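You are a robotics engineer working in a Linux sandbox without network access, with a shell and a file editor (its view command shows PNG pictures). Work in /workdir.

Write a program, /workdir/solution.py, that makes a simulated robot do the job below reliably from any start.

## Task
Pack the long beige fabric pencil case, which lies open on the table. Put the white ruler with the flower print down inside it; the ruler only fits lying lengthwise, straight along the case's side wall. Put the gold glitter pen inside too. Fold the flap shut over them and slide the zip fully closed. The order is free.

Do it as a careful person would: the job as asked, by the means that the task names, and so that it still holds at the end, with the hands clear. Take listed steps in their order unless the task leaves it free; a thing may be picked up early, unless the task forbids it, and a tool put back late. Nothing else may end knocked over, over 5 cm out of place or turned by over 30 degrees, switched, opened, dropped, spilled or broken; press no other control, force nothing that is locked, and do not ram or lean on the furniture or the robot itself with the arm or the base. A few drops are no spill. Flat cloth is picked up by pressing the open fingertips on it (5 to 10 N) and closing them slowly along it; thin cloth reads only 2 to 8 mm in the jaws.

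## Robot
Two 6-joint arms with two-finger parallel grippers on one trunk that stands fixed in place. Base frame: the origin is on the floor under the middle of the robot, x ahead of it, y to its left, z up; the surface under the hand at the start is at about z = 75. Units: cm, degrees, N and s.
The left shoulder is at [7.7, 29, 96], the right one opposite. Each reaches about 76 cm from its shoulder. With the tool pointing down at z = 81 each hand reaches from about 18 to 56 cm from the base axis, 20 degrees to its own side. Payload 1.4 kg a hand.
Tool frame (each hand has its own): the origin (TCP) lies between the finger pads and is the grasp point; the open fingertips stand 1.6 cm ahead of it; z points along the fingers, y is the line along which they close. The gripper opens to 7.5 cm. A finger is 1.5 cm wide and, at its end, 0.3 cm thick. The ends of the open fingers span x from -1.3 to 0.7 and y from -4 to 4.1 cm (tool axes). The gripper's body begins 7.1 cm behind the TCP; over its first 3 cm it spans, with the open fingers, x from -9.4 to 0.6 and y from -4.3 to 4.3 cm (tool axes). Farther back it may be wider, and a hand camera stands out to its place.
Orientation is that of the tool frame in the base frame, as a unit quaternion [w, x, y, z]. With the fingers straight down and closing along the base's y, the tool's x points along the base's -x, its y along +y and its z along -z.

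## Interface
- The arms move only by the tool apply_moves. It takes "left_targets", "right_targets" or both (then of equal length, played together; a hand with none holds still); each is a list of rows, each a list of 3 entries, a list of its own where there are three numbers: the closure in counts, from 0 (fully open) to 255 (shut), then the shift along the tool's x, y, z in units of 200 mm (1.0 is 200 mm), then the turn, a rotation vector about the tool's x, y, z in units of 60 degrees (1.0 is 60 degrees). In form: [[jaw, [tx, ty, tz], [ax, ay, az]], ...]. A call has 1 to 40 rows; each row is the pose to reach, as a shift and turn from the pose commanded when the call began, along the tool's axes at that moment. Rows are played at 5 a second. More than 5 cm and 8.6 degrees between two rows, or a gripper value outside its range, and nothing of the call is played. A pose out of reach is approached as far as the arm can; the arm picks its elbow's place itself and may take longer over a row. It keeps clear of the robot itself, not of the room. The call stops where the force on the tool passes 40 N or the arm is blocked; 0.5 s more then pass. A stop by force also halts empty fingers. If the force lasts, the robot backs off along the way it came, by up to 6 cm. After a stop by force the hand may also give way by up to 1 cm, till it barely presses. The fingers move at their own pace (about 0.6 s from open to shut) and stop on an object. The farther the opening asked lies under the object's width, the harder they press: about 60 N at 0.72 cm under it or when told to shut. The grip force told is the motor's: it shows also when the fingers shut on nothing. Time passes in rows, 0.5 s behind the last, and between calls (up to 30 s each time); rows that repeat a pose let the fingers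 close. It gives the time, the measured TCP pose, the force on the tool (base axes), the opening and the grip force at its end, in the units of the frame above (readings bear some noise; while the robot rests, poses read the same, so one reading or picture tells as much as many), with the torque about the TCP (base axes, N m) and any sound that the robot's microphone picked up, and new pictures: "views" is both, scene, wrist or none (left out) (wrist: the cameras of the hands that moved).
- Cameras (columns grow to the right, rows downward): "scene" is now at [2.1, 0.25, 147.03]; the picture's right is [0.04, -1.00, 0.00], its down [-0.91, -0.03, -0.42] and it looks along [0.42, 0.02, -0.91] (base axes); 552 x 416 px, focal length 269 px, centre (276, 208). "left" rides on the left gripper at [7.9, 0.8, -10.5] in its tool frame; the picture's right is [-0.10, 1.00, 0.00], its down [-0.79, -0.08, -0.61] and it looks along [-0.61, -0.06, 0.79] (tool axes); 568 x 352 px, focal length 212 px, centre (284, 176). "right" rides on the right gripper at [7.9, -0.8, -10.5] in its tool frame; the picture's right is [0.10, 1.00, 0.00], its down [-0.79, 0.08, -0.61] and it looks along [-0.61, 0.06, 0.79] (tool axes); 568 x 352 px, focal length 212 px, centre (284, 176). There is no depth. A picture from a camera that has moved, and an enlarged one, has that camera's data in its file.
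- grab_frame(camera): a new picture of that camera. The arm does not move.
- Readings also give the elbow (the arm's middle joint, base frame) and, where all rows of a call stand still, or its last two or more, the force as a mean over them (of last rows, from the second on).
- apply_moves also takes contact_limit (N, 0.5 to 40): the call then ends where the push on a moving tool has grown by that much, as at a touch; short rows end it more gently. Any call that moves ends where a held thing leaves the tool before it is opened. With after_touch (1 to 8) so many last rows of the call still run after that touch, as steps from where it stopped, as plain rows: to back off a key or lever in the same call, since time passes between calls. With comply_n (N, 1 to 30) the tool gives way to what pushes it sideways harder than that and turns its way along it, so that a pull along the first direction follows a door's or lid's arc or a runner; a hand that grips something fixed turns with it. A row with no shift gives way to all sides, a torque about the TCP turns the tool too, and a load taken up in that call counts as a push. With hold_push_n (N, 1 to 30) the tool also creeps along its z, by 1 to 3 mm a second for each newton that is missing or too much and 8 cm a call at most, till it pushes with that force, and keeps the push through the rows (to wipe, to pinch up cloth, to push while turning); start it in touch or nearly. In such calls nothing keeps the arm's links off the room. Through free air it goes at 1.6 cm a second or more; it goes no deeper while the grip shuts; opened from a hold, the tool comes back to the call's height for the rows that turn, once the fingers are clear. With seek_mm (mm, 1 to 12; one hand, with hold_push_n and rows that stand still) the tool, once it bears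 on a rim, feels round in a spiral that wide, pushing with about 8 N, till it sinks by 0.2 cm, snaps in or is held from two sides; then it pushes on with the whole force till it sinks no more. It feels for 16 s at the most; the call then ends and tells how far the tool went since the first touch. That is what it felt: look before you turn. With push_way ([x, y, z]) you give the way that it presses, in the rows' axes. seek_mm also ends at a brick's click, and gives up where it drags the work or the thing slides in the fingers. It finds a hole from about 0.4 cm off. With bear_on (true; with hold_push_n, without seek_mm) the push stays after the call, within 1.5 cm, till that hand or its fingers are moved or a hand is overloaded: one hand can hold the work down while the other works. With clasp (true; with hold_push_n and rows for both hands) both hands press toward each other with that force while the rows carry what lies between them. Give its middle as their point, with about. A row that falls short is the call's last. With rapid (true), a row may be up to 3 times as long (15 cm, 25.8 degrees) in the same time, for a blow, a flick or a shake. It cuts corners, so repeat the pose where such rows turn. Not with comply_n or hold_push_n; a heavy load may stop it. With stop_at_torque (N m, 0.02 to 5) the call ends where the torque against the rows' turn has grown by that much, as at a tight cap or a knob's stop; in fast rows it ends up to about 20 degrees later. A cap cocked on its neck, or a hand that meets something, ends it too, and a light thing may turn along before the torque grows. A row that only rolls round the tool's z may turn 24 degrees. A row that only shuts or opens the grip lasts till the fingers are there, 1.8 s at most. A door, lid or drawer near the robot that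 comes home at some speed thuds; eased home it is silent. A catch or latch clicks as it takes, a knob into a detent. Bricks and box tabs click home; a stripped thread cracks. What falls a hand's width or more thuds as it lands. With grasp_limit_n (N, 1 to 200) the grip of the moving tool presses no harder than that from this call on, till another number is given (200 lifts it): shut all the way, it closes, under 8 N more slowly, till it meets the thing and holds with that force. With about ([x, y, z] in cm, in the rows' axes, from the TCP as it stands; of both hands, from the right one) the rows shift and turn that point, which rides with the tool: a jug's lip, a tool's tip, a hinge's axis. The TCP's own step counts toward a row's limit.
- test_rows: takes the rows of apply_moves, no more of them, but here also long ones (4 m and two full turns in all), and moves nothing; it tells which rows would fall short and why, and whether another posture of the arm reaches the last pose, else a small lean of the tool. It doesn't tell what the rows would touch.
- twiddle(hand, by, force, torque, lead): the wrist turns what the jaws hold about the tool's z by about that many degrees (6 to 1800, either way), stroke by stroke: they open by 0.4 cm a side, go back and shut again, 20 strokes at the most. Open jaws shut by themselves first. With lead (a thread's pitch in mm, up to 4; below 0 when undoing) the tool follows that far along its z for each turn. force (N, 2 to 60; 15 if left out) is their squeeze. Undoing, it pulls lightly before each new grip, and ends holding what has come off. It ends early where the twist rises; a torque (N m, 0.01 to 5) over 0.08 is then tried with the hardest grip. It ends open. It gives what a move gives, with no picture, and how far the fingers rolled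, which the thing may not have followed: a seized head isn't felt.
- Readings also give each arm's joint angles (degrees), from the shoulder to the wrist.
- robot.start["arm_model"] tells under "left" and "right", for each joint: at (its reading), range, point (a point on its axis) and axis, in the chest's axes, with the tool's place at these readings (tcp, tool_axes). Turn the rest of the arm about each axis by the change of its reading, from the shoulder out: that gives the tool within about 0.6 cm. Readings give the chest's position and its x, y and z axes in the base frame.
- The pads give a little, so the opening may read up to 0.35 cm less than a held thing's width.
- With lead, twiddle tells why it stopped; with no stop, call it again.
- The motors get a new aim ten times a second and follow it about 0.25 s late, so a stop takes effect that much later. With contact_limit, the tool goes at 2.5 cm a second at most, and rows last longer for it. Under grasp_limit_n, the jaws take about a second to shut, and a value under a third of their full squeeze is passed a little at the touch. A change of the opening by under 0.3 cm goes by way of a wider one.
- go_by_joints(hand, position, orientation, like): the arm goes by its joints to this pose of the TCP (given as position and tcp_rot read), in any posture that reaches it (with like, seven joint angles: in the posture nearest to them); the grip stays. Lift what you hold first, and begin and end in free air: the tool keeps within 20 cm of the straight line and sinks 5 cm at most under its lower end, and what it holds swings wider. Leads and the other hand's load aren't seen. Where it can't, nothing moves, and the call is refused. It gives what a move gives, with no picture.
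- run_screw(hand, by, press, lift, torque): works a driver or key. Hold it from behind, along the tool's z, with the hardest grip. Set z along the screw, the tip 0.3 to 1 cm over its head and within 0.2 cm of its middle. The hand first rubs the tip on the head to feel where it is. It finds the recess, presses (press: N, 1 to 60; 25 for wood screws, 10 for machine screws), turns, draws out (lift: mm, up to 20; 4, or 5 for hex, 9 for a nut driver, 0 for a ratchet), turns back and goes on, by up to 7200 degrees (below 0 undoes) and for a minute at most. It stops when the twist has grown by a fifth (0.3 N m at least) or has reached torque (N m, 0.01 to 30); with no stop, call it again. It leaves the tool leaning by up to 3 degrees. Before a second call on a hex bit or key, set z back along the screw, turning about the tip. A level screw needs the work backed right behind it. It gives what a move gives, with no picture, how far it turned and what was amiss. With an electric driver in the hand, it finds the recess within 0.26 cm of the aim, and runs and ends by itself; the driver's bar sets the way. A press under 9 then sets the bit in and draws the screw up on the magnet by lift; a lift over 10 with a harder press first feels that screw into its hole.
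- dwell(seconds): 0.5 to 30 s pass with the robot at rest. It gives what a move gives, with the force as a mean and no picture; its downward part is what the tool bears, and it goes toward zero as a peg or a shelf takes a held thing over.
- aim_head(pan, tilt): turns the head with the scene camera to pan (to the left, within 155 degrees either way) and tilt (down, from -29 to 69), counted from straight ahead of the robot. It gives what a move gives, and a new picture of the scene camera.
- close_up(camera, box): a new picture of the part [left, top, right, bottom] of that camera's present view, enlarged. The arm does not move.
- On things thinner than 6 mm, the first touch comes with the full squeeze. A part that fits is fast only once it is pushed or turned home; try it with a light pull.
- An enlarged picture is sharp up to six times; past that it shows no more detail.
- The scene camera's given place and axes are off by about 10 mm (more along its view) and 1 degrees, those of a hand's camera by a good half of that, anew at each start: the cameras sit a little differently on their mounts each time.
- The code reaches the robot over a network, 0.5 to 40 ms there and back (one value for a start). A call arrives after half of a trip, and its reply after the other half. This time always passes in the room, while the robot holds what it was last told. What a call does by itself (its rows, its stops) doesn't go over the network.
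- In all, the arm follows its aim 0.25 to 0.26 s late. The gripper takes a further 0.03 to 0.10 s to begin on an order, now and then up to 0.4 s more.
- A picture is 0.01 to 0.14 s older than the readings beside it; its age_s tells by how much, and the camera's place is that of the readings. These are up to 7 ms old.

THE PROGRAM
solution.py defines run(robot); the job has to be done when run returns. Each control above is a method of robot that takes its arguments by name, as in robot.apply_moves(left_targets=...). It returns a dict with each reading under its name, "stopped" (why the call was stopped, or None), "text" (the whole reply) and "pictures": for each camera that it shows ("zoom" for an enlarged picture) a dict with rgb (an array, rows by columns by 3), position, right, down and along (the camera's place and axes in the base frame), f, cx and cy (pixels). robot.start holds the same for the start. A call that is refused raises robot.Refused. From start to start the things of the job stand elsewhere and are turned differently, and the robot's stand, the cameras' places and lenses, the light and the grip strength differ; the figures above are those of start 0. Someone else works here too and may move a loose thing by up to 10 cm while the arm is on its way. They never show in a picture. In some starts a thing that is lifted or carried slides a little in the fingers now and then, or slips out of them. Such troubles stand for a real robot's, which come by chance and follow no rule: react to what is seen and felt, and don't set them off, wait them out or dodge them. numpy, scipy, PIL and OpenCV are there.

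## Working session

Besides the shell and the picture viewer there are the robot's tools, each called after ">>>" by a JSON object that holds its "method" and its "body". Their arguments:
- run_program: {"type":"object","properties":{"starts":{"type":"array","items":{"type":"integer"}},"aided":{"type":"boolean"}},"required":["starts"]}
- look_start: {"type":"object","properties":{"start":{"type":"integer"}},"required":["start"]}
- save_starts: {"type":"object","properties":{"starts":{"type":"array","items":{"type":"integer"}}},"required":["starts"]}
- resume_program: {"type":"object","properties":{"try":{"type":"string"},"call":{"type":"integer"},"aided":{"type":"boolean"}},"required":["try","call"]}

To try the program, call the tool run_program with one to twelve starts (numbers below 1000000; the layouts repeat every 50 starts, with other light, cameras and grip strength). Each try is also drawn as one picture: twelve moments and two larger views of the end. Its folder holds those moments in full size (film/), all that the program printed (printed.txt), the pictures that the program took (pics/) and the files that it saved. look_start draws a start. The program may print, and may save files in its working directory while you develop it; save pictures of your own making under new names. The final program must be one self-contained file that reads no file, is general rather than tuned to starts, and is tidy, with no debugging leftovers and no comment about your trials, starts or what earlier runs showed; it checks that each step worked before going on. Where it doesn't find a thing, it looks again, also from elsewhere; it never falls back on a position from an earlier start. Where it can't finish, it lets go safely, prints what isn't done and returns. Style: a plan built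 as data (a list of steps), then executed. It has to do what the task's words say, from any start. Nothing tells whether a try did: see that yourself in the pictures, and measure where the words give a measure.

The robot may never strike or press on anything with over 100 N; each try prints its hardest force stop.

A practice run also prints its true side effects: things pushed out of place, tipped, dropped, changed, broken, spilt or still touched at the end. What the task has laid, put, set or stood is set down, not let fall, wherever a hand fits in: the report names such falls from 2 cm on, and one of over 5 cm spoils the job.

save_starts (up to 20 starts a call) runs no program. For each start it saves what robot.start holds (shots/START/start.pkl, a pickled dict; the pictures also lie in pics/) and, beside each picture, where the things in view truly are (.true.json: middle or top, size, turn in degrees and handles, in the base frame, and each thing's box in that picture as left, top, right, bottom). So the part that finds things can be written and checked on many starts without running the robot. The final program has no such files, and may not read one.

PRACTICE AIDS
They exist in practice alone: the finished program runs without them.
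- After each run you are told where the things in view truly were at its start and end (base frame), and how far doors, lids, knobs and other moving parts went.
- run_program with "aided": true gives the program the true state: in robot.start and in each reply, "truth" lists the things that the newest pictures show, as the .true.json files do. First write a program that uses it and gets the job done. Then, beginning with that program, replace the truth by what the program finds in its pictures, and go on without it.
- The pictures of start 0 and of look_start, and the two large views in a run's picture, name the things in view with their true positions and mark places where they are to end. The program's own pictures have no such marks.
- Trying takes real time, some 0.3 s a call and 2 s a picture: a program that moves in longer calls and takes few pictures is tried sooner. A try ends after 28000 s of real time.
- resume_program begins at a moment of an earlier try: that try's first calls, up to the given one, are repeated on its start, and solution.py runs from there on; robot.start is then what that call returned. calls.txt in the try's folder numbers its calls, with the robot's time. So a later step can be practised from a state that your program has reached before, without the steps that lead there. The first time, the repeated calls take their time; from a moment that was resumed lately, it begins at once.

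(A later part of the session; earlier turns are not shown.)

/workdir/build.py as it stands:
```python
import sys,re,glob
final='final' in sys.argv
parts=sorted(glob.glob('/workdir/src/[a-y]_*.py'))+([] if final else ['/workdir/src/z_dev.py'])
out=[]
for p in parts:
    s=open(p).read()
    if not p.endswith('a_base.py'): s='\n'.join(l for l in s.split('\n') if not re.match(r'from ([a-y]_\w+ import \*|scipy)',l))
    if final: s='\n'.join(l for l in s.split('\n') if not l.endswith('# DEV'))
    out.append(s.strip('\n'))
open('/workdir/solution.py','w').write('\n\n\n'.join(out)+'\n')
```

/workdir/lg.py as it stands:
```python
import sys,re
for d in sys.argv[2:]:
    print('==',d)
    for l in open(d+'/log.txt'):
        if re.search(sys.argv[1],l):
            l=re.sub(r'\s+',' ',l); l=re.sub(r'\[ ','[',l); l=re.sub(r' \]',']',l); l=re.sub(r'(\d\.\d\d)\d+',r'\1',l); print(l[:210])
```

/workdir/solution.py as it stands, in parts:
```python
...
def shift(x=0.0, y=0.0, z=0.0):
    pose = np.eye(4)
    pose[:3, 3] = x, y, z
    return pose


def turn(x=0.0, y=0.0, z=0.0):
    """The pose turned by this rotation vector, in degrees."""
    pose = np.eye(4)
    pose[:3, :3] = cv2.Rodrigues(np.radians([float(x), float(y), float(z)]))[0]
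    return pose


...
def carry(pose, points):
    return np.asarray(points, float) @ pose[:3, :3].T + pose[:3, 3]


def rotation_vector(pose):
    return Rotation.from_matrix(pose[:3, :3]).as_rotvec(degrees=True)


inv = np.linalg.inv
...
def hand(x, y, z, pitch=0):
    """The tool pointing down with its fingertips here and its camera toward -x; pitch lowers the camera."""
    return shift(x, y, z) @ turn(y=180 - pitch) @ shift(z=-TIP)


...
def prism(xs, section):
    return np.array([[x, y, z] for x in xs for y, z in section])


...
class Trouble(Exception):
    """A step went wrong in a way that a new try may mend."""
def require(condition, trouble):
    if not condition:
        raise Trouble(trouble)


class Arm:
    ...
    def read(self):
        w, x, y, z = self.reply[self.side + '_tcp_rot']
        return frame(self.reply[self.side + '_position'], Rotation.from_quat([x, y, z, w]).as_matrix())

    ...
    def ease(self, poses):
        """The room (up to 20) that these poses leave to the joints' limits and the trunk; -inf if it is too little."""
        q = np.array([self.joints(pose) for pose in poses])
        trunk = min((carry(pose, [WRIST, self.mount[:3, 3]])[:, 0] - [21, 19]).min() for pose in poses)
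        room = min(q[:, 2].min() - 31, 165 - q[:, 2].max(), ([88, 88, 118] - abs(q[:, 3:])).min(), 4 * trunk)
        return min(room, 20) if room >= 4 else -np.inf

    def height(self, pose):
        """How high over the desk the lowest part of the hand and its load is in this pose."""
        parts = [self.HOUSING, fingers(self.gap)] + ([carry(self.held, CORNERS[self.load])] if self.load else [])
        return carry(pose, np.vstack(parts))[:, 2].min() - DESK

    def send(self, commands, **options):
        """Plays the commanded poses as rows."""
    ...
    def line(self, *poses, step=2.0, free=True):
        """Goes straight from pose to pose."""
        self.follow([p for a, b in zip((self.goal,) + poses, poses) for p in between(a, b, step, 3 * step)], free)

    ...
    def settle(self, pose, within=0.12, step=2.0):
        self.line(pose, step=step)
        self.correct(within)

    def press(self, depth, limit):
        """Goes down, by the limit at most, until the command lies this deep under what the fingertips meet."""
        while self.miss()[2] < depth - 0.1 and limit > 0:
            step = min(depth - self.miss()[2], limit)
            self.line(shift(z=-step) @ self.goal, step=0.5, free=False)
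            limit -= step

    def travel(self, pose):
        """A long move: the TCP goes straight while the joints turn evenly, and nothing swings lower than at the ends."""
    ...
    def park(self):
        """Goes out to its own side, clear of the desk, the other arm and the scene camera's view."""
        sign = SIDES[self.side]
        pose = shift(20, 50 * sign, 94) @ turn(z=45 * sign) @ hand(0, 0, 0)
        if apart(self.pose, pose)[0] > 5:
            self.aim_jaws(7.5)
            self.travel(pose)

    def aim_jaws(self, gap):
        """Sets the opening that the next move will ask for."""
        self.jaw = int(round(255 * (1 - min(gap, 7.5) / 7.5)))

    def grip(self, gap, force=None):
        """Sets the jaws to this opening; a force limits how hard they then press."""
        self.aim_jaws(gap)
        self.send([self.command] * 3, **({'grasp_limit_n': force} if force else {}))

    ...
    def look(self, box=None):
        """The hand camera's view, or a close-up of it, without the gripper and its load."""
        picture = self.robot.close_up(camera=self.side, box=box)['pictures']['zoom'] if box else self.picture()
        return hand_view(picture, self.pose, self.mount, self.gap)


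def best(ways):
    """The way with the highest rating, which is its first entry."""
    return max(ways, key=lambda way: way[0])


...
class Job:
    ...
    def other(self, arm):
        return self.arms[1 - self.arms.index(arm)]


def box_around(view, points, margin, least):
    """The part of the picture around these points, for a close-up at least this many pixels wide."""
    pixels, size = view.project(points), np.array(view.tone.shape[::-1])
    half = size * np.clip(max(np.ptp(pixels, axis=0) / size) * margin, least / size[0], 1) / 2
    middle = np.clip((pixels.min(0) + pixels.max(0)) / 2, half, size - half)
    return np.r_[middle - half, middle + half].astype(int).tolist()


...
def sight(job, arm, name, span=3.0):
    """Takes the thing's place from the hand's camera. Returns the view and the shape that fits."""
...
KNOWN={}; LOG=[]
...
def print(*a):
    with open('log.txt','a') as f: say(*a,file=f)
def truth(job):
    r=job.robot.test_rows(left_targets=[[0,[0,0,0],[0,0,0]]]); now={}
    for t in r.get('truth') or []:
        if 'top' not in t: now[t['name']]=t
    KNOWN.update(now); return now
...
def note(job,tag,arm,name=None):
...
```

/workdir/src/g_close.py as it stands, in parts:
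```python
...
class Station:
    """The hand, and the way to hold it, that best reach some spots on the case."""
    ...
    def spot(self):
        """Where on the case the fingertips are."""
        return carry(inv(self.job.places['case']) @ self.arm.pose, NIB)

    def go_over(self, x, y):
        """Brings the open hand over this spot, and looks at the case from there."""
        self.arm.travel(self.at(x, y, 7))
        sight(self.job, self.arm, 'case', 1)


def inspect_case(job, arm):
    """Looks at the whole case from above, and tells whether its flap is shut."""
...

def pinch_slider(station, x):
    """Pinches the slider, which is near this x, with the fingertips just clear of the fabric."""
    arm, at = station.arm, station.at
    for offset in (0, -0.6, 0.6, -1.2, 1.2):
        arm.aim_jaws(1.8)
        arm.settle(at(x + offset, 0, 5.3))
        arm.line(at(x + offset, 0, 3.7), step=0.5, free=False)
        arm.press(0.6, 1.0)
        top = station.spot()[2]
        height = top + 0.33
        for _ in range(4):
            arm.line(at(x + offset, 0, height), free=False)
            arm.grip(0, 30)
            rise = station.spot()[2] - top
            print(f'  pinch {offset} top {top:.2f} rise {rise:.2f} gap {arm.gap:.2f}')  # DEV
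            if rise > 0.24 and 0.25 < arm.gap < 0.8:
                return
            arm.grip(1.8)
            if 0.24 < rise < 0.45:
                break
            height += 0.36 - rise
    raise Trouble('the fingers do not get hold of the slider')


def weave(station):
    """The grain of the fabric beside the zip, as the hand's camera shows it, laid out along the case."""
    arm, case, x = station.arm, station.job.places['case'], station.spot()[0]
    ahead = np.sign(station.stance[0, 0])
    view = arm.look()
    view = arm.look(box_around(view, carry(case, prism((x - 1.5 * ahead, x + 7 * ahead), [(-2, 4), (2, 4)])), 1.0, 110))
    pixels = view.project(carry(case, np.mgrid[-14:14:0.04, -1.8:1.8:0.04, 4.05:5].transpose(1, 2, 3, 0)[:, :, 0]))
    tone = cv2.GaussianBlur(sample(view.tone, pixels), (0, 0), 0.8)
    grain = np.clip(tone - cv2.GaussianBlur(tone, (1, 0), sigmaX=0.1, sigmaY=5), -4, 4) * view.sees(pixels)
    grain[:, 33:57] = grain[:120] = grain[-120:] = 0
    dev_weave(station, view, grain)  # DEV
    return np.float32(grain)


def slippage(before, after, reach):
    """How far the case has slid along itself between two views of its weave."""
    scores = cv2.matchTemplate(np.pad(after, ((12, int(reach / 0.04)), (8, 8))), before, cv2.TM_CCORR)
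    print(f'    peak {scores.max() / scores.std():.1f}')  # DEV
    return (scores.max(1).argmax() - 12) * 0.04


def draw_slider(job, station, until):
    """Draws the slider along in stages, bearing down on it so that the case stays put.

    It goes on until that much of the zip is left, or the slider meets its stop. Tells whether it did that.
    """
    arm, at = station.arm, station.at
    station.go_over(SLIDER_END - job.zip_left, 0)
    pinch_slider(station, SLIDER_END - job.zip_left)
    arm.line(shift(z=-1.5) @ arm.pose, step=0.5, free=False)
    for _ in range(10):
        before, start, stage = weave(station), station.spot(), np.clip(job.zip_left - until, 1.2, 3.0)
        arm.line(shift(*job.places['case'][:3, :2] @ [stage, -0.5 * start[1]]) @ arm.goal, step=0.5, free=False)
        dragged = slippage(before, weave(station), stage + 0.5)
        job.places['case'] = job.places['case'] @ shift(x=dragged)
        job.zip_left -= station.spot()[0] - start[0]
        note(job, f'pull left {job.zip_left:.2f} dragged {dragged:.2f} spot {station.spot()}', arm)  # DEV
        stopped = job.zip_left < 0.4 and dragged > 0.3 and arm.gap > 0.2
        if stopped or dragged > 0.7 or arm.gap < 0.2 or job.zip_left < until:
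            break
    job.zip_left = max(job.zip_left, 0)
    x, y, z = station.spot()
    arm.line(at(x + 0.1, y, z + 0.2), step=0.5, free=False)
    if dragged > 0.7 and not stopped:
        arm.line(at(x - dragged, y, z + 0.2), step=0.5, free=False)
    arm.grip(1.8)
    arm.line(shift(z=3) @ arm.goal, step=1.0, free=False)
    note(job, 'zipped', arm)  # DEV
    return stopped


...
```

View /workdir/m.png

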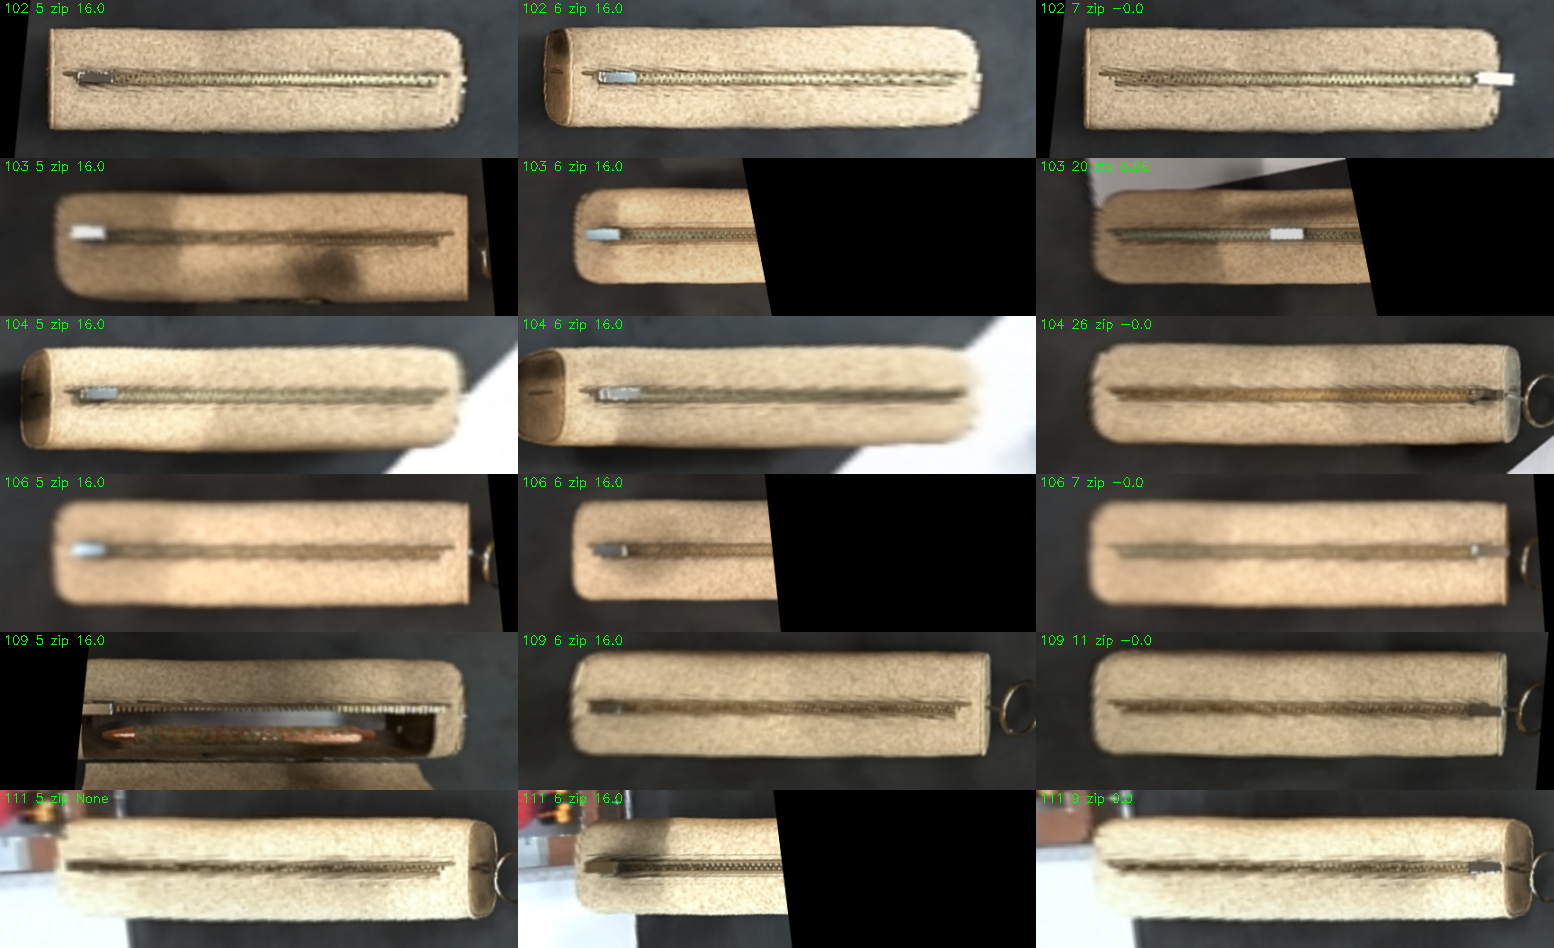

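```bash
cd /workdir && python lg.py 'pinch|pull|zipped|station|peak|Trying' runs/024_start109 runs/024_start103 | cut -c1-190 | sed 's/ flap -0.0//; s/ l gap/ g/; s/ r gap/ g/' | head -75
```

```text
== runs/024_start109
station 6.73 left [-0. -170. -0.] 
Trying to fold the flap shut: the case is not where it was 
station 10.81 left [-0. -170. -0.] 
station -3.0 -1.5 left [166. -3. -45.] 
 pinch 0 top 3.91 rise 0.02 gap 0.43 
 pinch 0 top 3.91 rise 0.23 gap 0.40 
 pinch 0 top 3.91 rise 0.34 gap 0.40 
 peak 10.6 
 [300s] pull left 14.77 dragged 0.44 spot [-6.35 -0.19 4.2] g 0.39 miss [-0.05 -1.48 1.47] | case [-1.39 0.96 -0.24] 0 t0 zip 14.65 
 peak 8.8 
 [302s] pull left 12.08 dragged 0.32 spot [-3.66 -0.14 4.15] g 0.39 miss [0. -1.48 1.42] | case [-1.59 0.88 -0.24] 0 t0 zip 11.73 
 peak 9.4 
 [304s] pull left 9.22 dragged 0.24 spot [-0.8 -0.12 4.14] g 0.39 miss [0.07 -1.38 1.4] | case [-1.83 0.88 -0.24] 0 t0 zip 8.66 
 peak 9.6 
 [306s] pull left 6.43 dragged 0.28 spot [1.99 -0.08 4.12] g 0.39 miss [0.11 -1.32 1.38] | case [-2.11 0.88 -0.24] 0 t0 zip 5.61 
 peak 9.5 
 [308s] pull left 3.94 dragged 0.32 spot [4.49 -0.06 4.09] g 0.39 miss [0.08 -1.51 1.36] | case [-2.41 0.78 -0.24] 0 t0 zip 2.82 
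 peak 8.1 
 [310s] pull left 1.45 dragged 0.40 spot [6.97 -0.04 4.06] g 0.39 miss [0.07 -1.62 1.33] | case [-2.73 0.9 -0.24] -1 t0 zip -0.0 
 peak 8.1 
 [312s] pull left 1.34 dragged 3.12 spot [7.09 -0.38 4.08] g 0.41 miss [0.47 -1.41 1.35] | case [-2.62 0.52 -0.24] -1 t0 zip -0.0 
 [318s] zipped g 1.79 miss [-0.09 -0.03 -0.16] | case [-3.58 0.23 -0.24] 0 t0 zip 1.51 
station 17.85 -1.5 left [0. 180. 0.] 
 pinch 0 top 3.61 rise 0.36 gap 0.44 
 peak 9.8 
 [340s] pull left -0.12 dragged 0.52 spot [8.54 0.09 3.81] g 0.43 miss [-0.13 -0.95 1.32] | case [-1.05 0.85 -0.17] -0 t0 zip -0.0 
 [344s] zipped g 1.84 miss [-0.07 -0.12 -0.22] | case [-0.63 0.82 -0.27] -0 t0 zip -0.0 
== runs/024_start103
station 5.0 right [-174. 0. 47.] 
station -9.14 -1.5 right [-166. -3. 45.] 
 pinch 0 top 4.10 rise 0.35 gap 0.39 
 peak 5.9 
 [207s] pull left 14.70 dragged 0.28 spot [-6.34 0.38 4.43] g 0.33 miss [0.4 1.47 1.5] | case [-0.25 1.04 -0.07] 2 t0 zip 14.74 
 peak 5.2 
 [210s] pull left 11.70 dragged 0.16 spot [-3.33 0.46 4.39] g 0.33 miss [0.66 1.29 1.46] | case [-0.42 1.14 -0.07] 2 t0 zip 11.61 
 peak 4.5 
 [212s] pull left 11.85 dragged 3.20 spot [-3.48 0.52 4.36] g 0.33 miss [0.95 1.23 1.42] | case [-3.52 1.15 -0.07] 2 t0 zip 8.59 
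Trying to close the zip: the right arm stopped short: stopped in row 1 (right hand): the held thing left the tool; the commanded pose is now the measured one 
station -3.0 -1.5 right [-166. -3. 45.] 
 pinch 0 top 3.59 rise 0.34 gap 0.00 
 pinch -0.6 top 4.04 rise 0.47 gap 0.00 
 pinch -0.6 top 4.04 rise 0.16 gap 0.00 
 pinch -0.6 top 4.04 rise 0.35 gap 0.00 
 pinch 0.6 top 3.81 rise 0.26 gap 0.03 
 pinch -1.2 top 3.69 rise 0.19 gap 0.01 
 pinch -1.2 top 3.69 rise 0.27 gap 0.01 
 pinch 1.2 top 4.13 rise 0.33 gap 0.02 
Trying to close the zip: the fingers do not get hold of the slider 
station -3.0 -1.5 right [-166. -3. 45.] 
 pinch 0 top 4.05 rise 0.22 gap 0.00 
 pinch 0 top 4.05 rise 0.05 gap 0.00 
 pinch 0 top 4.05 rise 0.74 gap 0.00 
 pinch 0 top 4.05 rise -0.01 gap 0.00 
 pinch -0.6 top 4.11 rise 0.74 gap 0.01 
 pinch -0.6 top 4.11 rise -0.23 gap 0.00 
 pinch -0.6 top 4.11 rise 0.51 gap 0.03 
 pinch -0.6 top 4.11 rise 0.21 gap 0.01 
 pinch 0.6 top 4.21 rise 0.82 gap 0.00 
 pinch 0.6 top 4.21 rise 0.01 gap 0.00 
 pinch 0.6 top 4.21 rise 0.28 gap 0.00 
 pinch -1.2 top 3.84 rise 0.40 gap 0.00 
 pinch 1.2 top 4.13 rise 0.52 gap 0.01 
 pinch 1.2 top 4.13 rise 0.56 gap 0.00 
 pinch 1.2 top 4.13 rise 0.04 gap 0.00 
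 pinch 1.2 top 4.13 rise 0.50 gap 0.02 
Trying to close the zip: the fingers do not get hold of the slider 
station -3.0 -1.5 right [-166. -3. 45.] 
 pinch 0 top 4.02 rise 0.13 gap 0.01 
 pinch 0 top 4.02 rise 0.45 gap 0.01 
 pinch -0.6 top 4.00 rise 0.21 gap 0.01 
 pinch -0.6 top 4.00 rise 0.26 gap 0.02 
 pinch 0.6 top 4.23 rise 0.35 gap 0.00 
 pinch -1.2 top 3.98 rise 0.02 gap 0.02 
 pinch -1.2 top 3.98 rise 0.30 gap 0.00 
```

```bash
cd /workdir && cp -r src src_v2 && python - <<'EOF'
import re
s=open('src/g_close.py').read()
i=s.index('def pinch_slider'); j=s.index('def weave')
s=s[:i]+'''def pinch_slider(station, x):
    """Feels for the top of the case, and pinches the slider with the fingertips just clear of the fabric."""
    arm, at = station.arm, station.at
    for clear in (0.33, 0.27, 0.33):
        arm.aim_jaws(1.8)
        arm.settle(at(x, 0, 5.3))
        arm.line(at(x, 0, 3.7), step=0.5, free=False)
        arm.press(0.6, 1.0)
        top = station.spot()[2]
        for count in range(12):
            short = top + clear - station.spot()[2]
            if short < 0.05:
                break
            arm.send([shift(z=short) @ arm.command])
        before = station.spot()  # DEV
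        arm.grip(0, 30)
        print(f'  pinch top {top:.2f} steps {count} at {before - [x, 0, top]} then {station.spot() - [x, 0, top]} gap {arm.gap:.2f}')  # DEV
        if station.spot()[2] > top + 0.22 and 0.25 < arm.gap < 0.8:
            return
        arm.grip(1.8)
    raise Trouble('the fingers do not get hold of the slider')


'''+s[j:]
i=s.index('def draw_slider')
s=s[:i]+'''def draw_slider(job, station, start, end):
    """Draws the slider along in stages, bearing down on it so that the case stays put. Tells whether it got there."""
    arm, at = station.arm, station.at
    station.go_over(start, 0)
    pinch_slider(station, start)
    way = end - start + station.spot()[0]
    dragged = 0
    with contextlib.suppress(Trouble):
        arm.goal = arm.pose
        arm.line(shift(z=-1.5) @ arm.goal, step=0.5, free=False)
        for _ in range(10):
            x, y, _ = station.spot()
            if x > way - 0.2 or dragged > 1 or arm.gap < 0.2:
                break
            before, stage = weave(station), np.clip(way - x, 0.5, 3.0)
            arm.line(shift(*job.places['case'][:3, :2] @ [stage, -0.5 * y]) @ arm.goal, step=0.5, free=False)
            dragged = slippage(before, weave(station), stage + 0.5)
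            note(job, f'pull dragged {dragged:.2f} spot {station.spot()}', arm)  # DEV
    x, y, z = station.spot()
    there = x > way - 0.5 and arm.gap > 0.2
    with contextlib.suppress(Trouble):
        arm.line(at(x + 0.1, y, z), step=0.5, free=False)
    arm.grip(1.8)
    arm.line(shift(z=3) @ arm.goal, step=1.0, free=False)
    note(job, 'zipped', arm)  # DEV
    return there


def zip_station(job, start, ends):
    """The best station for a pull from the start to one of these ends, and that end."""
    stations = [(Station(job, [(x, 0, z) for x in np.linspace(start, end + 0.5, 3) for z in (2.5, 7)]), end) for end in ends]
    rating, station, end = best((station.rating + 2 * end, station, end) for station, end in stations)
    print('station', station.rating, end, station.arm.side, rotation_vector(station.stance).round())  # DEV
    require(rating > -np.inf, 'the zip is out of reach')
    return station, end


def close_zip(job):
    pass
'''
open('src/g_close.py','w').write(s)
EOF
cat > ex11.py <<'EOF'


def side_views(job, arm, wants):
    case=job.places['case']; out=[]
    poses=[case @ shift(z=4) @ turn(x=x) @ turn(y=y) @ turn(z=z) @ hand(3.5,0,6.5) for x in range(-60,61,10) for y in (-30,-15,0,15,30) for z in range(0,360,30)]
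    poses=[(arm.ease([p]),p) for p in poses if arm.height(p)>6.5]
    poses=[(e,p) for e,p in poses if e>0]
    for want in wants:
        def r(e,p):
            c=carry(inv(case),(p@arm.mount)[:3,3])-[0,0,4]
            side=np.degrees(np.arctan2(c[1],c[2])); along=np.degrees(np.arctan2(c[0],np.hypot(c[1],c[2])))
            return e/2-abs(side-want)-abs(along)/2+10*abs((inv(case)@p)[0,1]),p,side,along
        rating,p,side,along=best(r(*x) for x in poses)
        if abs(side-want)<12: out.append((p,side,along))
    return out

def collect(job,arm):
    job.other(arm).park()
    for p,side,along in side_views(job,arm,(-45,0,45)):
        arm.aim_jaws(7.5); arm.travel(p)
        try: view,shape=sight(job,arm,'case',3)
        except Trouble as t: print('TROUBLE',t); continue
        e=LOG.pop(); case=job.places['case']
        zs=[]
        for xs in ((-9.5,9.5),):
            close=arm.look(box_around(view,carry(case,prism(xs,[(-1,4),(1,4.7)])),1.05,95))
            zs.append(dict(rgb=close.rgb.astype(np.uint8),f=close.f,centre=close.centre,clear=close.clear))
        T=truth(job)
        DATA.append(dict(e,close=zs,side_angle=side,along=along,zip=KNOWN['pencil case zip']['now'],clear=view.clear,centre=view.centre))
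        print('view',round(side),round(along),'zip',KNOWN['pencil case zip']['now'])
DATA=[]
def experiment(job):
    rng=np.random.default_rng(int(job.places['case'][0,3]*100))
    x=-7.45
    arm=zip_station(job,x,[0])[0].arm
    collect(job,arm)
    for end in (rng.uniform(-4,3),7.05,9.75):
        station,end=zip_station(job,x,[end])
        inspect_case(job,station.arm)
        try: print('there',draw_slider(job,station,x,end))
        except Trouble as t: print('TROUBLE',t)
        collect(job,station.arm)
        x=8.55-KNOWN['pencil case zip']['now']
    pickle.dump(DATA,open('data.pkl','wb')); LOG.clear()
PLAN=PLAN[:2]+[PLAN[4],('x',experiment,1),PLAN[-1]]
EOF
python build.py && cat ex11.py >> solution.py && python -c "import ast;ast.parse(open('solution.py').read())"; python laytab.py | head -52
```

```text
(no output)
```

>>> {"method": "run_program", "body": {"starts": [153,159,152,113,114,141,127,131], "aided": true}}

```text
start 153: the program ran to its end; ended at 278 s after 217 calls; force stops 0; side effects: none; picture: runs/025_start153/film.png
truly, at the start (base frame, cm): floral ruler middle [43.5, 9.4, 75.1], turned -100.0 degrees; pencil case top [55.0, -5.0, 75.3], turned -90.0 degrees; glitter pen middle [47.1, -6.2, 75.6], turned 67.0 degrees; pencil case flap middle [51.8, -5.0, 78.9], turned to 110.0 degrees (shut 0.0, open 110.0); key ring middle [54.6, -16.1, 76.9], turned to -0.2 degrees (shut -5.0, open 110.0); pencil case middle [55.0, -5.0, 77.0], turned -90.0 degrees; rubber stamp middle [65.0, 39.0, 78.9], turned -90.0 degrees; stapler arm middle [65.5, 53.8, 79.1], turned to -0.0 degrees (shut 0.0, open 9.0); stapler middle [65.5, 54.0, 76.6], turned -84.0 degrees
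truly, at the end (base frame, cm): floral ruler middle [43.5, 9.4, 75.1], turned -100.0 degrees; pencil case top [56.0, -7.9, 75.3], turned -96.0 degrees; glitter pen middle [40.2, -3.4, 75.6], turned 64.0 degrees; pencil case flap middle [54.8, -7.8, 78.7], turned to -0.0 degrees (shut 0.0, open 110.0); pencil case zip middle [56.8, -1.1, 79.5], slid to 15.37 (shut 0.0, open 16.0)
truly, parts that move: pencil case flap turns from 0 (shut) to 110 (open) degrees: 110 at the start, -0 to 110 on the way, -0 at the end; key ring turns from -5 (shut) to 110 (open) degrees: -0.2 at the start, -2.3 to -0.2 on the way, -2.3 at the end; stapler arm turns from 0 (shut) to 9 (open) degrees: -0 at the start, -0 to -0 on the way, -0 at the end; pencil case zip slides from 0 (shut) to 160 (open) mm: 160 at the start, 152.2 to 160 on the way, 153.7 at the end; pen button slides from 0 (shut) to 4 (open) mm: -0 at the start, -0 to -0 on the way, -0 at the end

start 159: the program ran to its end; ended at 295 s after 249 calls; force stops 0; side effects: none; picture: runs/025_start159/film.png
truly, at the start (base frame, cm): floral ruler middle [43.4, -2.9, 75.1], turned -7.0 degrees; pencil case top [50.1, 3.3, 75.3], turned 83.0 degrees; glitter pen middle [37.2, -30.9, 75.6], turned 96.0 degrees; pencil case flap middle [53.3, 2.9, 78.9], turned to 110.0 degrees (shut 0.0, open 110.0); key ring middle [51.8, 14.3, 76.9], turned to -0.2 degrees (shut -5.0, open 110.0); pencil case middle [50.1, 3.3, 77.0], turned 83.0 degrees; zebra bookmark middle [63.3, -22.2, 76.5], turned -90.0 degrees; bird bookmark middle [65.2, -16.6, 76.5], turned -90.0 degrees; rubber stamp middle [60.0, 39.0, 78.9], turned -90.0 degrees; wrapped notebook middle [67.4, -20.1, 75.8], turned -90.0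 degrees
truly, at the end (base frame, cm): floral ruler middle [43.4, -2.9, 75.1], turned -7.0 degrees; pencil case top [49.3, 4.7, 75.3], turned 86.0 degrees; glitter pen middle [37.2, -30.9, 75.6], turned 96.0 degrees; pencil case flap middle [50.5, 4.7, 78.7], turned to -0.0 degrees (shut 0.0, open 110.0); pencil case zip middle [49.7, 13.2, 79.5], slid to -0.0 (shut 0.0, open 16.0)
truly, parts that move: pencil case flap turns from 0 (shut) to 110 (open) degrees: 110 at the start, -0 to 110 on the way, -0 at the end; key ring turns from -5 (shut) to 110 (open) degrees: -0.2 at the start, -2.5 to -0.2 on the way, -2.5 at the end; stapler arm turns from 0 (shut) to 9 (open) degrees: -0 at the start, -0 to -0 on the way, -0 at the end; pencil case zip slides from 0 (shut) to 160 (open) mm: 160 at the start, -0 to 160 on the way, -0 at the end; pen button slides from 0 (shut) to 4 (open) mm: -0 at the start, -0 to -0 on the way, -0 at the end; letter scale tare button slides from 0 (shut) to 2 (open) mm: -0 at the start, -0 to -0 on the way, -0 at the end

start 152: the program ran to its end; ended at 244 s after 200 calls; force stops 0; side effects: none; picture: runs/025_start152/film.png
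truly, at the start (base frame, cm): floral ruler middle [38.1, 26.3, 75.1], turned -178.0 degrees; pencil case top [42.9, 8.8, 75.3], turned 60.0 degrees; glitter pen middle [32.8, -13.0, 75.6], turned 117.0 degrees; pencil case flap middle [45.7, 7.2, 78.9], turned to 110.0 degrees (shut 0.0, open 110.0); pencil case middle [42.9, 8.8, 77.0], turned 60.0 degrees; key ring middle [48.7, 18.3, 76.9], turned to -0.2 degrees (shut -5.0, open 110.0)
truly, at the end (base frame, cm): pencil case top [43.1, 8.8, 75.3], turned 61.0 degrees; glitter pen middle [32.8, -13.0, 75.6], turned 117.0 degrees; pencil case flap middle [44.2, 8.2, 78.7], turned to -0.0 degrees (shut 0.0, open 110.0); pencil case zip middle [45.6, 13.4, 79.5], slid to 3.24 (shut 0.0, open 16.0); pen button middle [36.2, -19.5, 75.5], slid to -0.0 (shut 0.0, open 0.4)
truly, parts that move: pencil case flap turns from 0 (shut) to 110 (open) degrees: 110 at the start, -0 to 110 on the way, -0 at the end; key ring turns from -5 (shut) to 110 (open) degrees: -0.2 at the start, -2.5 to -0.2 on the way, -2.5 at the end; stapler arm turns from 0 (shut) to 9 (open) degrees: -0 at the start, -0 to -0 on the way, -0 at the end; pencil case zip slides from 0 (shut) to 160 (open) mm: 160 at the start, 32.4 to 160 on the way, 32.4 at the end; pen button slides from 0 (shut) to 4 (open) mm: -0 at the start, -0 to -0 on the way, -0 at the end; letter scale tare button slides from 0 (shut) to 2 (open) mm: -0 at the start, -0 to -0 on the way, -0 at the end

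start 113: the program ran to its end; ended at 253 s after 253 calls; force stops 0; side effects: none; picture: runs/025_start113/film.png
truly, at the start (base frame, cm): floral ruler middle [43.3, 26.9, 75.1], turned -47.0 degrees; pencil case top [38.6, -5.4, 75.3], turned -23.0 degrees; glitter pen middle [39.1, -22.0, 75.6], turned -57.0 degrees; pencil case flap middle [37.3, -8.3, 78.9], turned to 110.0 degrees (shut 0.0, open 110.0); pencil case zip middle [31.7, -2.4, 79.5], slid to 16.0 (shut 0.0, open 16.0); pencil case middle [38.6, -5.4, 77.0], turned -23.0 degrees; key ring middle [48.7, -10.1, 76.9], turned to -0.2 degrees (shut -5.0, open 110.0); zebra bookmark middle [63.3, -17.2, 76.5], turned -90.0 degrees; bird bookmark middle [65.2, -11.6, 76.5], turned -90.0 degrees; wrapped craft mat middle [63.1, -28.9, 75.1], turned -91.0 degrees; wrapped notebook middle [67.4, -15.1, 75.8], turned -90.0 degrees
truly, at the end (base frame, cm): pencil case top [39.8, -6.2, 75.3], turned -21.0 degrees; glitter pen middle [39.1, -22.0, 75.6], turned -57.0 degrees; pencil case flap middle [39.4, -7.4, 78.7], turned to -0.0 degrees (shut 0.0, open 110.0); pencil case zip middle [47.7, -9.2, 79.5], slid to -0.0 (shut 0.0, open 16.0); pen button middle [35.1, -15.8, 75.5], slid to -0.0 (shut 0.0, open 0.4)
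truly, parts that move: pencil case flap turns from 0 (shut) to 110 (open) degrees: 110 at the start, -0 to 110 on the way, -0 at the end; pencil case zip slides from 0 (shut) to 160 (open) mm: 160 at the start, -0 to 160 on the way, -0 at the end; key ring turns from -5 (shut) to 110 (open) degrees: -0.2 at the start, -2.5 to -0.2 on the way, -2.5 at the end; stapler arm turns from 0 (shut) to 9 (open) degrees: -0 at the start, -0 to -0 on the way, -0 at the end; pen button slides from 0 (shut) to 4 (open) mm: -0 at the start, -0 to -0 on the way, -0 at the end

start 114: the program ran to its end; ended at 268 s after 247 calls; force stops 0; side effects: none; picture: runs/025_start114/film.png
truly, at the start (base frame, cm): floral ruler middle [33.4, 8.2, 75.1], turned -33.0 degrees; pencil case top [46.5, 8.3, 75.3], turned -120.0 degrees; glitter pen middle [49.3, -8.3, 75.6], turned -34.0 degrees; pencil case flap middle [43.8, 9.9, 78.9], turned to 110.0 degrees (shut 0.0, open 110.0); key ring middle [40.6, -1.1, 76.9], turned to -0.2 degrees (shut -5.0, open 110.0); pencil case middle [46.5, 8.3, 77.0], turned -120.0 degrees; rubber stamp middle [60.0, 39.0, 78.9], turned -90.0 degrees
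truly, at the end (base frame, cm): floral ruler middle [33.4, 8.2, 75.1], turned -33.0 degrees; pencil case top [44.5, 5.1, 75.3], turned -121.0 degrees; glitter pen middle [49.3, -8.3, 75.6], turned -34.0 degrees; pencil case flap middle [43.5, 5.7, 78.7], turned to -0.0 degrees (shut 0.0, open 110.0); pencil case zip middle [40.3, -2.2, 79.5], slid to -0.0 (shut 0.0, open 16.0)
truly, parts that move: pencil case flap turns from 0 (shut) to 110 (open) degrees: 110 at the start, -0 to 110 on the way, -0 at the end; key ring turns from -5 (shut) to 110 (open) degrees: -0.2 at the start, -2.7 to -0.2 on the way, -2.7 at the end; stapler arm turns from 0 (shut) to 9 (open) degrees: -0 at the start, -0 to -0 on the way, -0 at the end; pencil case zip slides from 0 (shut) to 160 (open) mm: 160 at the start, -0 to 160 on the way, -0 at the end; pen button slides from 0 (shut) to 4 (open) mm: -0 at the start, -0 to -0 on the way, -0 at the end; letter scale tare button slides from 0 (shut) to 2 (open) mm: -0 at the start, -0 to -0 on the way, -0 at the end

start 141: the program ran to its end; ended at 474 s after 394 calls; force stops 2, the hardest at 40 N; side effects: none; picture: runs/025_start141/film.png
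truly, at the start (base frame, cm): floral ruler middle [37.5, 15.3, 75.1], turned -34.0 degrees; pencil case top [55.0, 5.0, 75.3], turned -90.0 degrees; glitter pen middle [45.6, -11.4, 75.6], turned 25.0 degrees; pencil case flap middle [51.8, 5.0, 78.9], turned to 110.0 degrees (shut 0.0, open 110.0); key ring middle [54.6, -6.1, 76.9], turned to -0.2 degrees (shut -5.0, open 110.0); pencil case middle [55.0, 5.0, 77.0], turned -90.0 degrees; zebra bookmark middle [68.3, -12.2, 76.5], turned -90.0 degrees
truly, at the end (base frame, cm): floral ruler middle [37.5, 15.3, 75.1], turned -34.0 degrees; pencil case top [55.1, 3.7, 75.3], turned -89.0 degrees; glitter pen middle [45.6, -11.4, 75.6], turned 25.0 degrees; pencil case flap middle [53.9, 3.7, 78.7], turned to -0.0 degrees (shut 0.0, open 110.0); pencil case zip middle [55.2, -4.7, 79.5], slid to -0.0 (shut 0.0, open 16.0); pen button middle [38.9, -14.5, 75.5], slid to -0.0 (shut 0.0, open 0.4)
truly, parts that move: pencil case flap turns from 0 (shut) to 110 (open) degrees: 110 at the start, -0 to 110 on the way, -0 at the end; key ring turns from -5 (shut) to 110 (open) degrees: -0.2 at the start, -4 to -0.2 on the way, -4 at the end; pencil case zip slides from 0 (shut) to 160 (open) mm: 160 at the start, -0 to 160 on the way, -0 at the end; pen button slides from 0 (shut) to 4 (open) mm: -0 at the start, -0 to -0 on the way, -0 at the end; letter scale tare button slides from 0 (shut) to 2 (open) mm: -0 at the start, -0 to -0 on the way, -0 at the end
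[37|48] calibrate: the right arm stopped short: stopped in row 11 (right hand): the force on the tool passed its limit 
[167|112] fold_flap: the flap is not shut
[216|181] fold_flap: the flap is not shut

start 127: the program ran to its end; ended at 260 s after 245 calls; force stops 0; side effects: none; picture: runs/025_start127/film.png
truly, at the start (base frame, cm): floral ruler middle [39.9, 33.2, 75.1], turned -92.0 degrees; pencil case top [52.5, -5.5, 75.3], turned 89.0 degrees; glitter pen middle [39.0, 0.8, 75.6], turned -162.0 degrees; pencil case flap middle [55.7, -5.6, 78.9], turned to 110.0 degrees (shut 0.0, open 110.0); key ring middle [53.1, 5.6, 76.9], turned to -0.2 degrees (shut -5.0, open 110.0); pencil case middle [52.5, -5.5, 77.0], turned 89.0 degrees; zebra bookmark middle [63.3, -12.2, 76.5], turned -90.0 degrees; wrapped craft mat middle [63.1, -23.9, 75.1], turned -91.0 degrees; bird bookmark middle [65.2, -6.6, 76.5], turned -90.0 degrees; bear sticky note pack middle [62.6, -33.0, 75.2], turned -90.0 degrees; wrapped notebook middle [67.4, -10.1, 75.8], turned -90.0 degrees
truly, at the end (base frame, cm): pencil case top [53.5, -3.3, 75.3], turned 91.0 degrees; glitter pen middle [39.0, 0.8, 75.6], turned -162.0 degrees; pencil case flap middle [54.7, -3.2, 78.7], turned to -0.0 degrees (shut 0.0, open 110.0); pencil case zip middle [53.3, 5.2, 79.5], slid to 0.0 (shut 0.0, open 16.0); rubber stamp middle [60.0, 49.0, 78.9], turned -90.0 degrees
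truly, parts that move: pencil case flap turns from 0 (shut) to 110 (open) degrees: 110 at the start, -0 to 110 on the way, -0 at the end; key ring turns from -5 (shut) to 110 (open) degrees: -0.2 at the start, -2.8 to -0.2 on the way, -2.8 at the end; pencil case zip slides from 0 (shut) to 160 (open) mm: 160 at the start, -0 to 160 on the way, 0 at the end; pen button slides from 0 (shut) to 4 (open) mm: -0 at the start, -0 to -0 on the way, -0 at the end

start 131: the program ran to its end; ended at 289 s after 262 calls; force stops 0; side effects: none; picture: runs/025_start131/film.png
truly, at the start (base frame, cm): floral ruler middle [40.4, 16.4, 75.1], turned 171.0 degrees; pencil case top [48.1, 1.1, 75.3], turned -13.0 degrees; glitter pen middle [39.5, -24.4, 75.6], turned 71.0 degrees; pencil case flap middle [47.4, -2.0, 78.9], turned to 110.0 degrees (shut 0.0, open 110.0); pencil case zip middle [40.7, 2.9, 79.5], slid to 16.0 (shut 0.0, open 16.0); pencil case middle [48.1, 1.1, 77.0], turned -13.0 degrees; zebra bookmark middle [68.3, -17.2, 76.5], turned -90.0 degrees; bird bookmark middle [70.2, -11.6, 76.5], turned -90.0 degrees
truly, at the end (base frame, cm): floral ruler middle [40.4, 16.4, 75.1], turned 171.0 degrees; pencil case top [48.3, 0.9, 75.3], turned -15.0 degrees; glitter pen middle [39.5, -24.4, 75.6], turned 71.0 degrees; pencil case flap middle [48.0, -0.3, 78.7], turned to -0.0 degrees (shut 0.0, open 110.0); pencil case zip middle [47.3, 1.1, 79.5], slid to 9.41 (shut 0.0, open 16.0); pen button middle [37.1, -31.4, 75.5], slid to -0.0 (shut 0.0, open 0.4)
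truly, parts that move: pencil case flap turns from 0 (shut) to 110 (open) degrees: 110 at the start, -0 to 110 on the way, -0 at the end; pencil case zip slides from 0 (shut) to 160 (open) mm: 160 at the start, 94.1 to 160 on the way, 94.1 at the end; pen button slides from 0 (shut) to 4 (open) mm: -0 at the start, -0 to -0 on the way, -0 at the end; key ring turns from -5 (shut) to 110 (open) degrees: -0.2 at the start, -3 to -0.2 on the way, -3 at the end
```

```bash
cd /workdir && python lg.py 'pinch|pull|zipped|station|TROUBLE|Trying' runs/025_start153 runs/025_start152 runs/025_start131 runs/025_start114 | sed 's/ flap -0.0//; s/ l gap/ g/; s/ r gap/ g/' | cut -c1-170
```

```text
== runs/025_start153
station 5.07 right [0. 180. 0.] 
station -10.0 0 left [5. 149. 20.] 
station -3.68 2.15 right [-166. -3. 45.] 
 pinch top 4.18 steps 3 at [-0.09 0.09 0.3] then [-0.03 0.1 0.29] gap 0.38 
 [157s] pull dragged 2.84 spot [-5.71 0.66 4.43] g 0.37 miss [0.65 1.21 1.48] | case [1.69 1.67 0.13] 0 t0 flap 0.5 zip 15.77 
 [161s] zipped g 1.81 miss [-0.19 -0.09 -0.49] | case [2.09 1.78 0.13] -3 t0 flap 0.5 zip 15.77 
station -6.10 7.05 right [-166. -3. 45.] 
 pinch top 4.01 steps 11 at [0.18 -0.19 0.33] then [0.17 -0.18 0.34] gap 0.38 
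 [196s] pull dragged 2.56 spot [-5.27 0.43 4.25] g 0.38 miss [0.68 1.16 1.42] | case [1.63 1.41 0.04] -0 t0 zip 15.22 
 [200s] zipped g 1.79 miss [0.05 0.1 -0.03] | case [1.81 1.63 0.04] -0 t0 zip 15.34 
station -3.14 9.75 right [-166. -3. 45.] 
 pinch top 3.98 steps 5 at [0.03 0.1 0.45] then [-0.06 0.08 0.5] gap 0.02 
 pinch top 4.28 steps 8 at [-0.05 0.01 0.45] then [-0.08 -0. 0.42] gap 0.00 
 pinch top 4.17 steps 6 at [0.13 -0.1 0.45] then [0.11 -0.02 0.55] gap 0.00 
TROUBLE the fingers do not get hold of the slider 
== runs/025_start152
station 20.0 left [0. 180. 0.] 
station 20.0 0 left [0. 180. 0.] 
station 20.0 -3.05 left [0. 180. 0.] 
TROUBLE the left arm stopped short: stopped in row 1 (left hand): the held thing left the tool; the commanded pose is now the measured one 
station 20.0 7.05 left [0. 180. 0.] 
 pinch top 3.91 steps 9 at [0.03 0.6 0.3] then [0.02 0.38 0.52] gap 0.46 
 [173s] pull dragged 0.28 spot [-5.37 0.35 4.24] g 0.46 miss [-0.57 -0.76 1.28] | case [0.24 -0.26 0.05] -1 t0 zip 14.2 
 [175s] pull dragged 0.12 spot [-2.37 0.31 4.2] g 0.46 miss [-0.69 -0.69 1.25] | case [0.24 -0.26 0.05] -1 t0 zip 11.24 
 [177s] pull dragged 3.36 spot [0.74 0.2 4.19] g 0.46 miss [-0.68 -0.58 1.24] | case [0.42 -0.39 0.05] -1 t0 zip 8.29 
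 [182s] zipped g 1.85 miss [-0.05 0.09 -0.13] | case [0.42 -0.39 0.05] -1 t0 zip 8.29 
station 20.0 9.75 left [0. 180. 0.] 
 pinch top 3.83 steps 5 at [-0. 0.07 0.28] then [0. 0.06 0.29] gap 0.43 
 [214s] pull dragged 0.24 spot [2.53 0.06 3.95] g 0.43 miss [-0.38 -0.63 1.32] | case [0.07 -0.53 0.08] -1 t0 zip 6.22 
 [216s] pull dragged 3.32 spot [5.55 0.02 3.94] g 0.43 miss [-0.36 -0.62 1.31] | case [0.07 -0.53 0.08] -1 t0 zip 3.25 
 [220s] zipped g 1.87 miss [-0.2 -0.09 -0.27] | case [0.07 -0.53 0.08] -1 t0 zip 3.24 
== runs/025_start131
station 10.0 left [0. 160. 0.] 
station 10.0 0 left [0. 160. 0.] 
station 12.43 -2.16 left [0. 170. 0.] 
 pinch top 3.84 steps 10 at [-0.29 0.12 0.4] then [-0.29 0.11 0.47] gap 0.47 
 [136s] pull dragged 2.88 spot [-4.85 0.21 4.13] g 0.46 miss [-0.06 0.2 1.32] | case [0.82 1.18 -0.11] 1 t0 zip 13.12 
 [140s] zipped g 1.83 miss [0.2 -0.11 -0.04] | case [0.82 1.18 -0.11] 1 t0 zip 13.11 
station 2.83 7.05 left [0. 150. 0.] 
 pinch top 3.74 steps 11 at [-0.58 0.26 0.33] then [-0.49 0.18 0.68] gap 0.00 
 pinch top 3.75 steps 11 at [-0.38 0.2 0.38] then [-0.34 0.19 0.52] gap 0.44 
 [192s] pull dragged 3.12 spot [-1.13 0.18 4.09] g 0.44 miss [0.75 -0.15 1.33] | case [0.82 1.24 -0.23] 2 t0 zip 9.41 
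 [196s] zipped g 1.85 miss [0.14 0.07 -0.03] | case [1.17 1.13 -0.23] 1 t0 zip 9.41 
station -3.0 9.75 right [3. 150. 10.] 
 pinch top 4.00 steps 11 at [-0.25 -0.42 0.3] then [-0.18 -0.25 0.5] gap 0.01 
 pinch top 4.02 steps 11 at [-0.27 -0.46 0.17] then [-0.24 -0.42 0.46] gap 0.01 
 pinch top 4.03 steps 9 at [-0.22 -0.31 0.3] then [-0.06 -0.04 0.67] gap 0.00 
TROUBLE the fingers do not get hold of the slider 
== runs/025_start114
station 20.0 left [0. 180. 0.] 
station 20.0 0 left [0. 180. 0.] 
station 20.0 1.58 left [0. 180. 0.] 
 pinch top 3.80 steps 10 at [0.04 -0.42 0.36] then [0.01 -0.38 0.37] gap 0.46 
 [145s] pull dragged 0.48 spot [-5.3 -0.21 4.04] g 0.46 miss [0.43 0.75 1.36] | case [0.36 0.35 0.44] -1 t0 zip 14.23 
 [147s] pull dragged 0.12 spot [-2.36 -0.15 4.09] g 0.46 miss [0.42 0.82 1.4] | case [0.45 0.4 0.44] -1 t0 zip 11.33 
 [150s] pull dragged 0.16 spot [0.69 -0.14 4.13] g 0.46 miss [0.33 0.81 1.45] | case [0.45 0.4 0.44] -1 t0 zip 8.35 
 [151s] pull dragged 0.00 spot [1.59 -0.09 4.12] g 0.46 miss [0.32 0.83 1.44] | case [0.45 0.4 0.44] 0 t0 zip 7.45 
 [155s] zipped g 1.76 miss [0.08 0.12 -0.08] | case [0.45 0.4 0.44] -1 t0 zip 7.45 
station 20.0 7.05 left [0. 180. 0.] 
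 pinch top 3.90 steps 11 at [-0.06 -0.5 0.32] then [-0.13 -0.54 0.34] gap 0.44 
 [193s] pull dragged 0.64 spot [3.24 -0.25 3.98] g 0.43 miss [0.46 0.58 1.22] | case [0.24 0.21 0.39] -1 t0 zip 5.82 
 [195s] pull dragged 2.64 spot [6.08 0.04 4.03] g 0.43 miss [0.68 0.64 1.27] | case [2.82 0.55 0.39] -1 t0 zip 5.61 
 [200s] zipped g 1.85 miss [-0.03 0.06 -0.18] | case [2.87 0.46 0.39] -1 t0 zip 5.61 
station 20.0 9.75 left [0. 180. 0.] 
 pinch top 3.87 steps 8 at [-0.07 -0.44 0.33] then [-0.01 -0.35 0.37] gap 0.48 
 [233s] pull dragged 0.36 spot [5.27 -0.2 4.01] g 0.47 miss [0.35 0.55 1.27] | case [-0.07 0.2 0.29] -1 t0 zip 3.5 
 [236s] pull dragged 0.16 spot [8.25 -0.16 4.08] g 0.47 miss [0.32 0.6 1.33] | case [0.01 0.25 0.29] 0 t0 zip 0.59 
 [237s] pull dragged 0.36 spot [9.18 -0.1 4.09] g 0.47 miss [0.58 1.09 1.34] | case [0.24 0.26 0.49] 0 t1 zip -0.0 
 [238s] pull dragged 0.52 spot [9.71 0.02 4.12] g 0.47 miss [0.65 1.08 1.36] | case [0.77 0.34 0.49] 0 t1 zip -0.0 
 [243s] zipped g 1.77 miss [0.06 0.12 -0.24] | case [0.72 0.42 0.29] -1 t0 zip -0.0 
```

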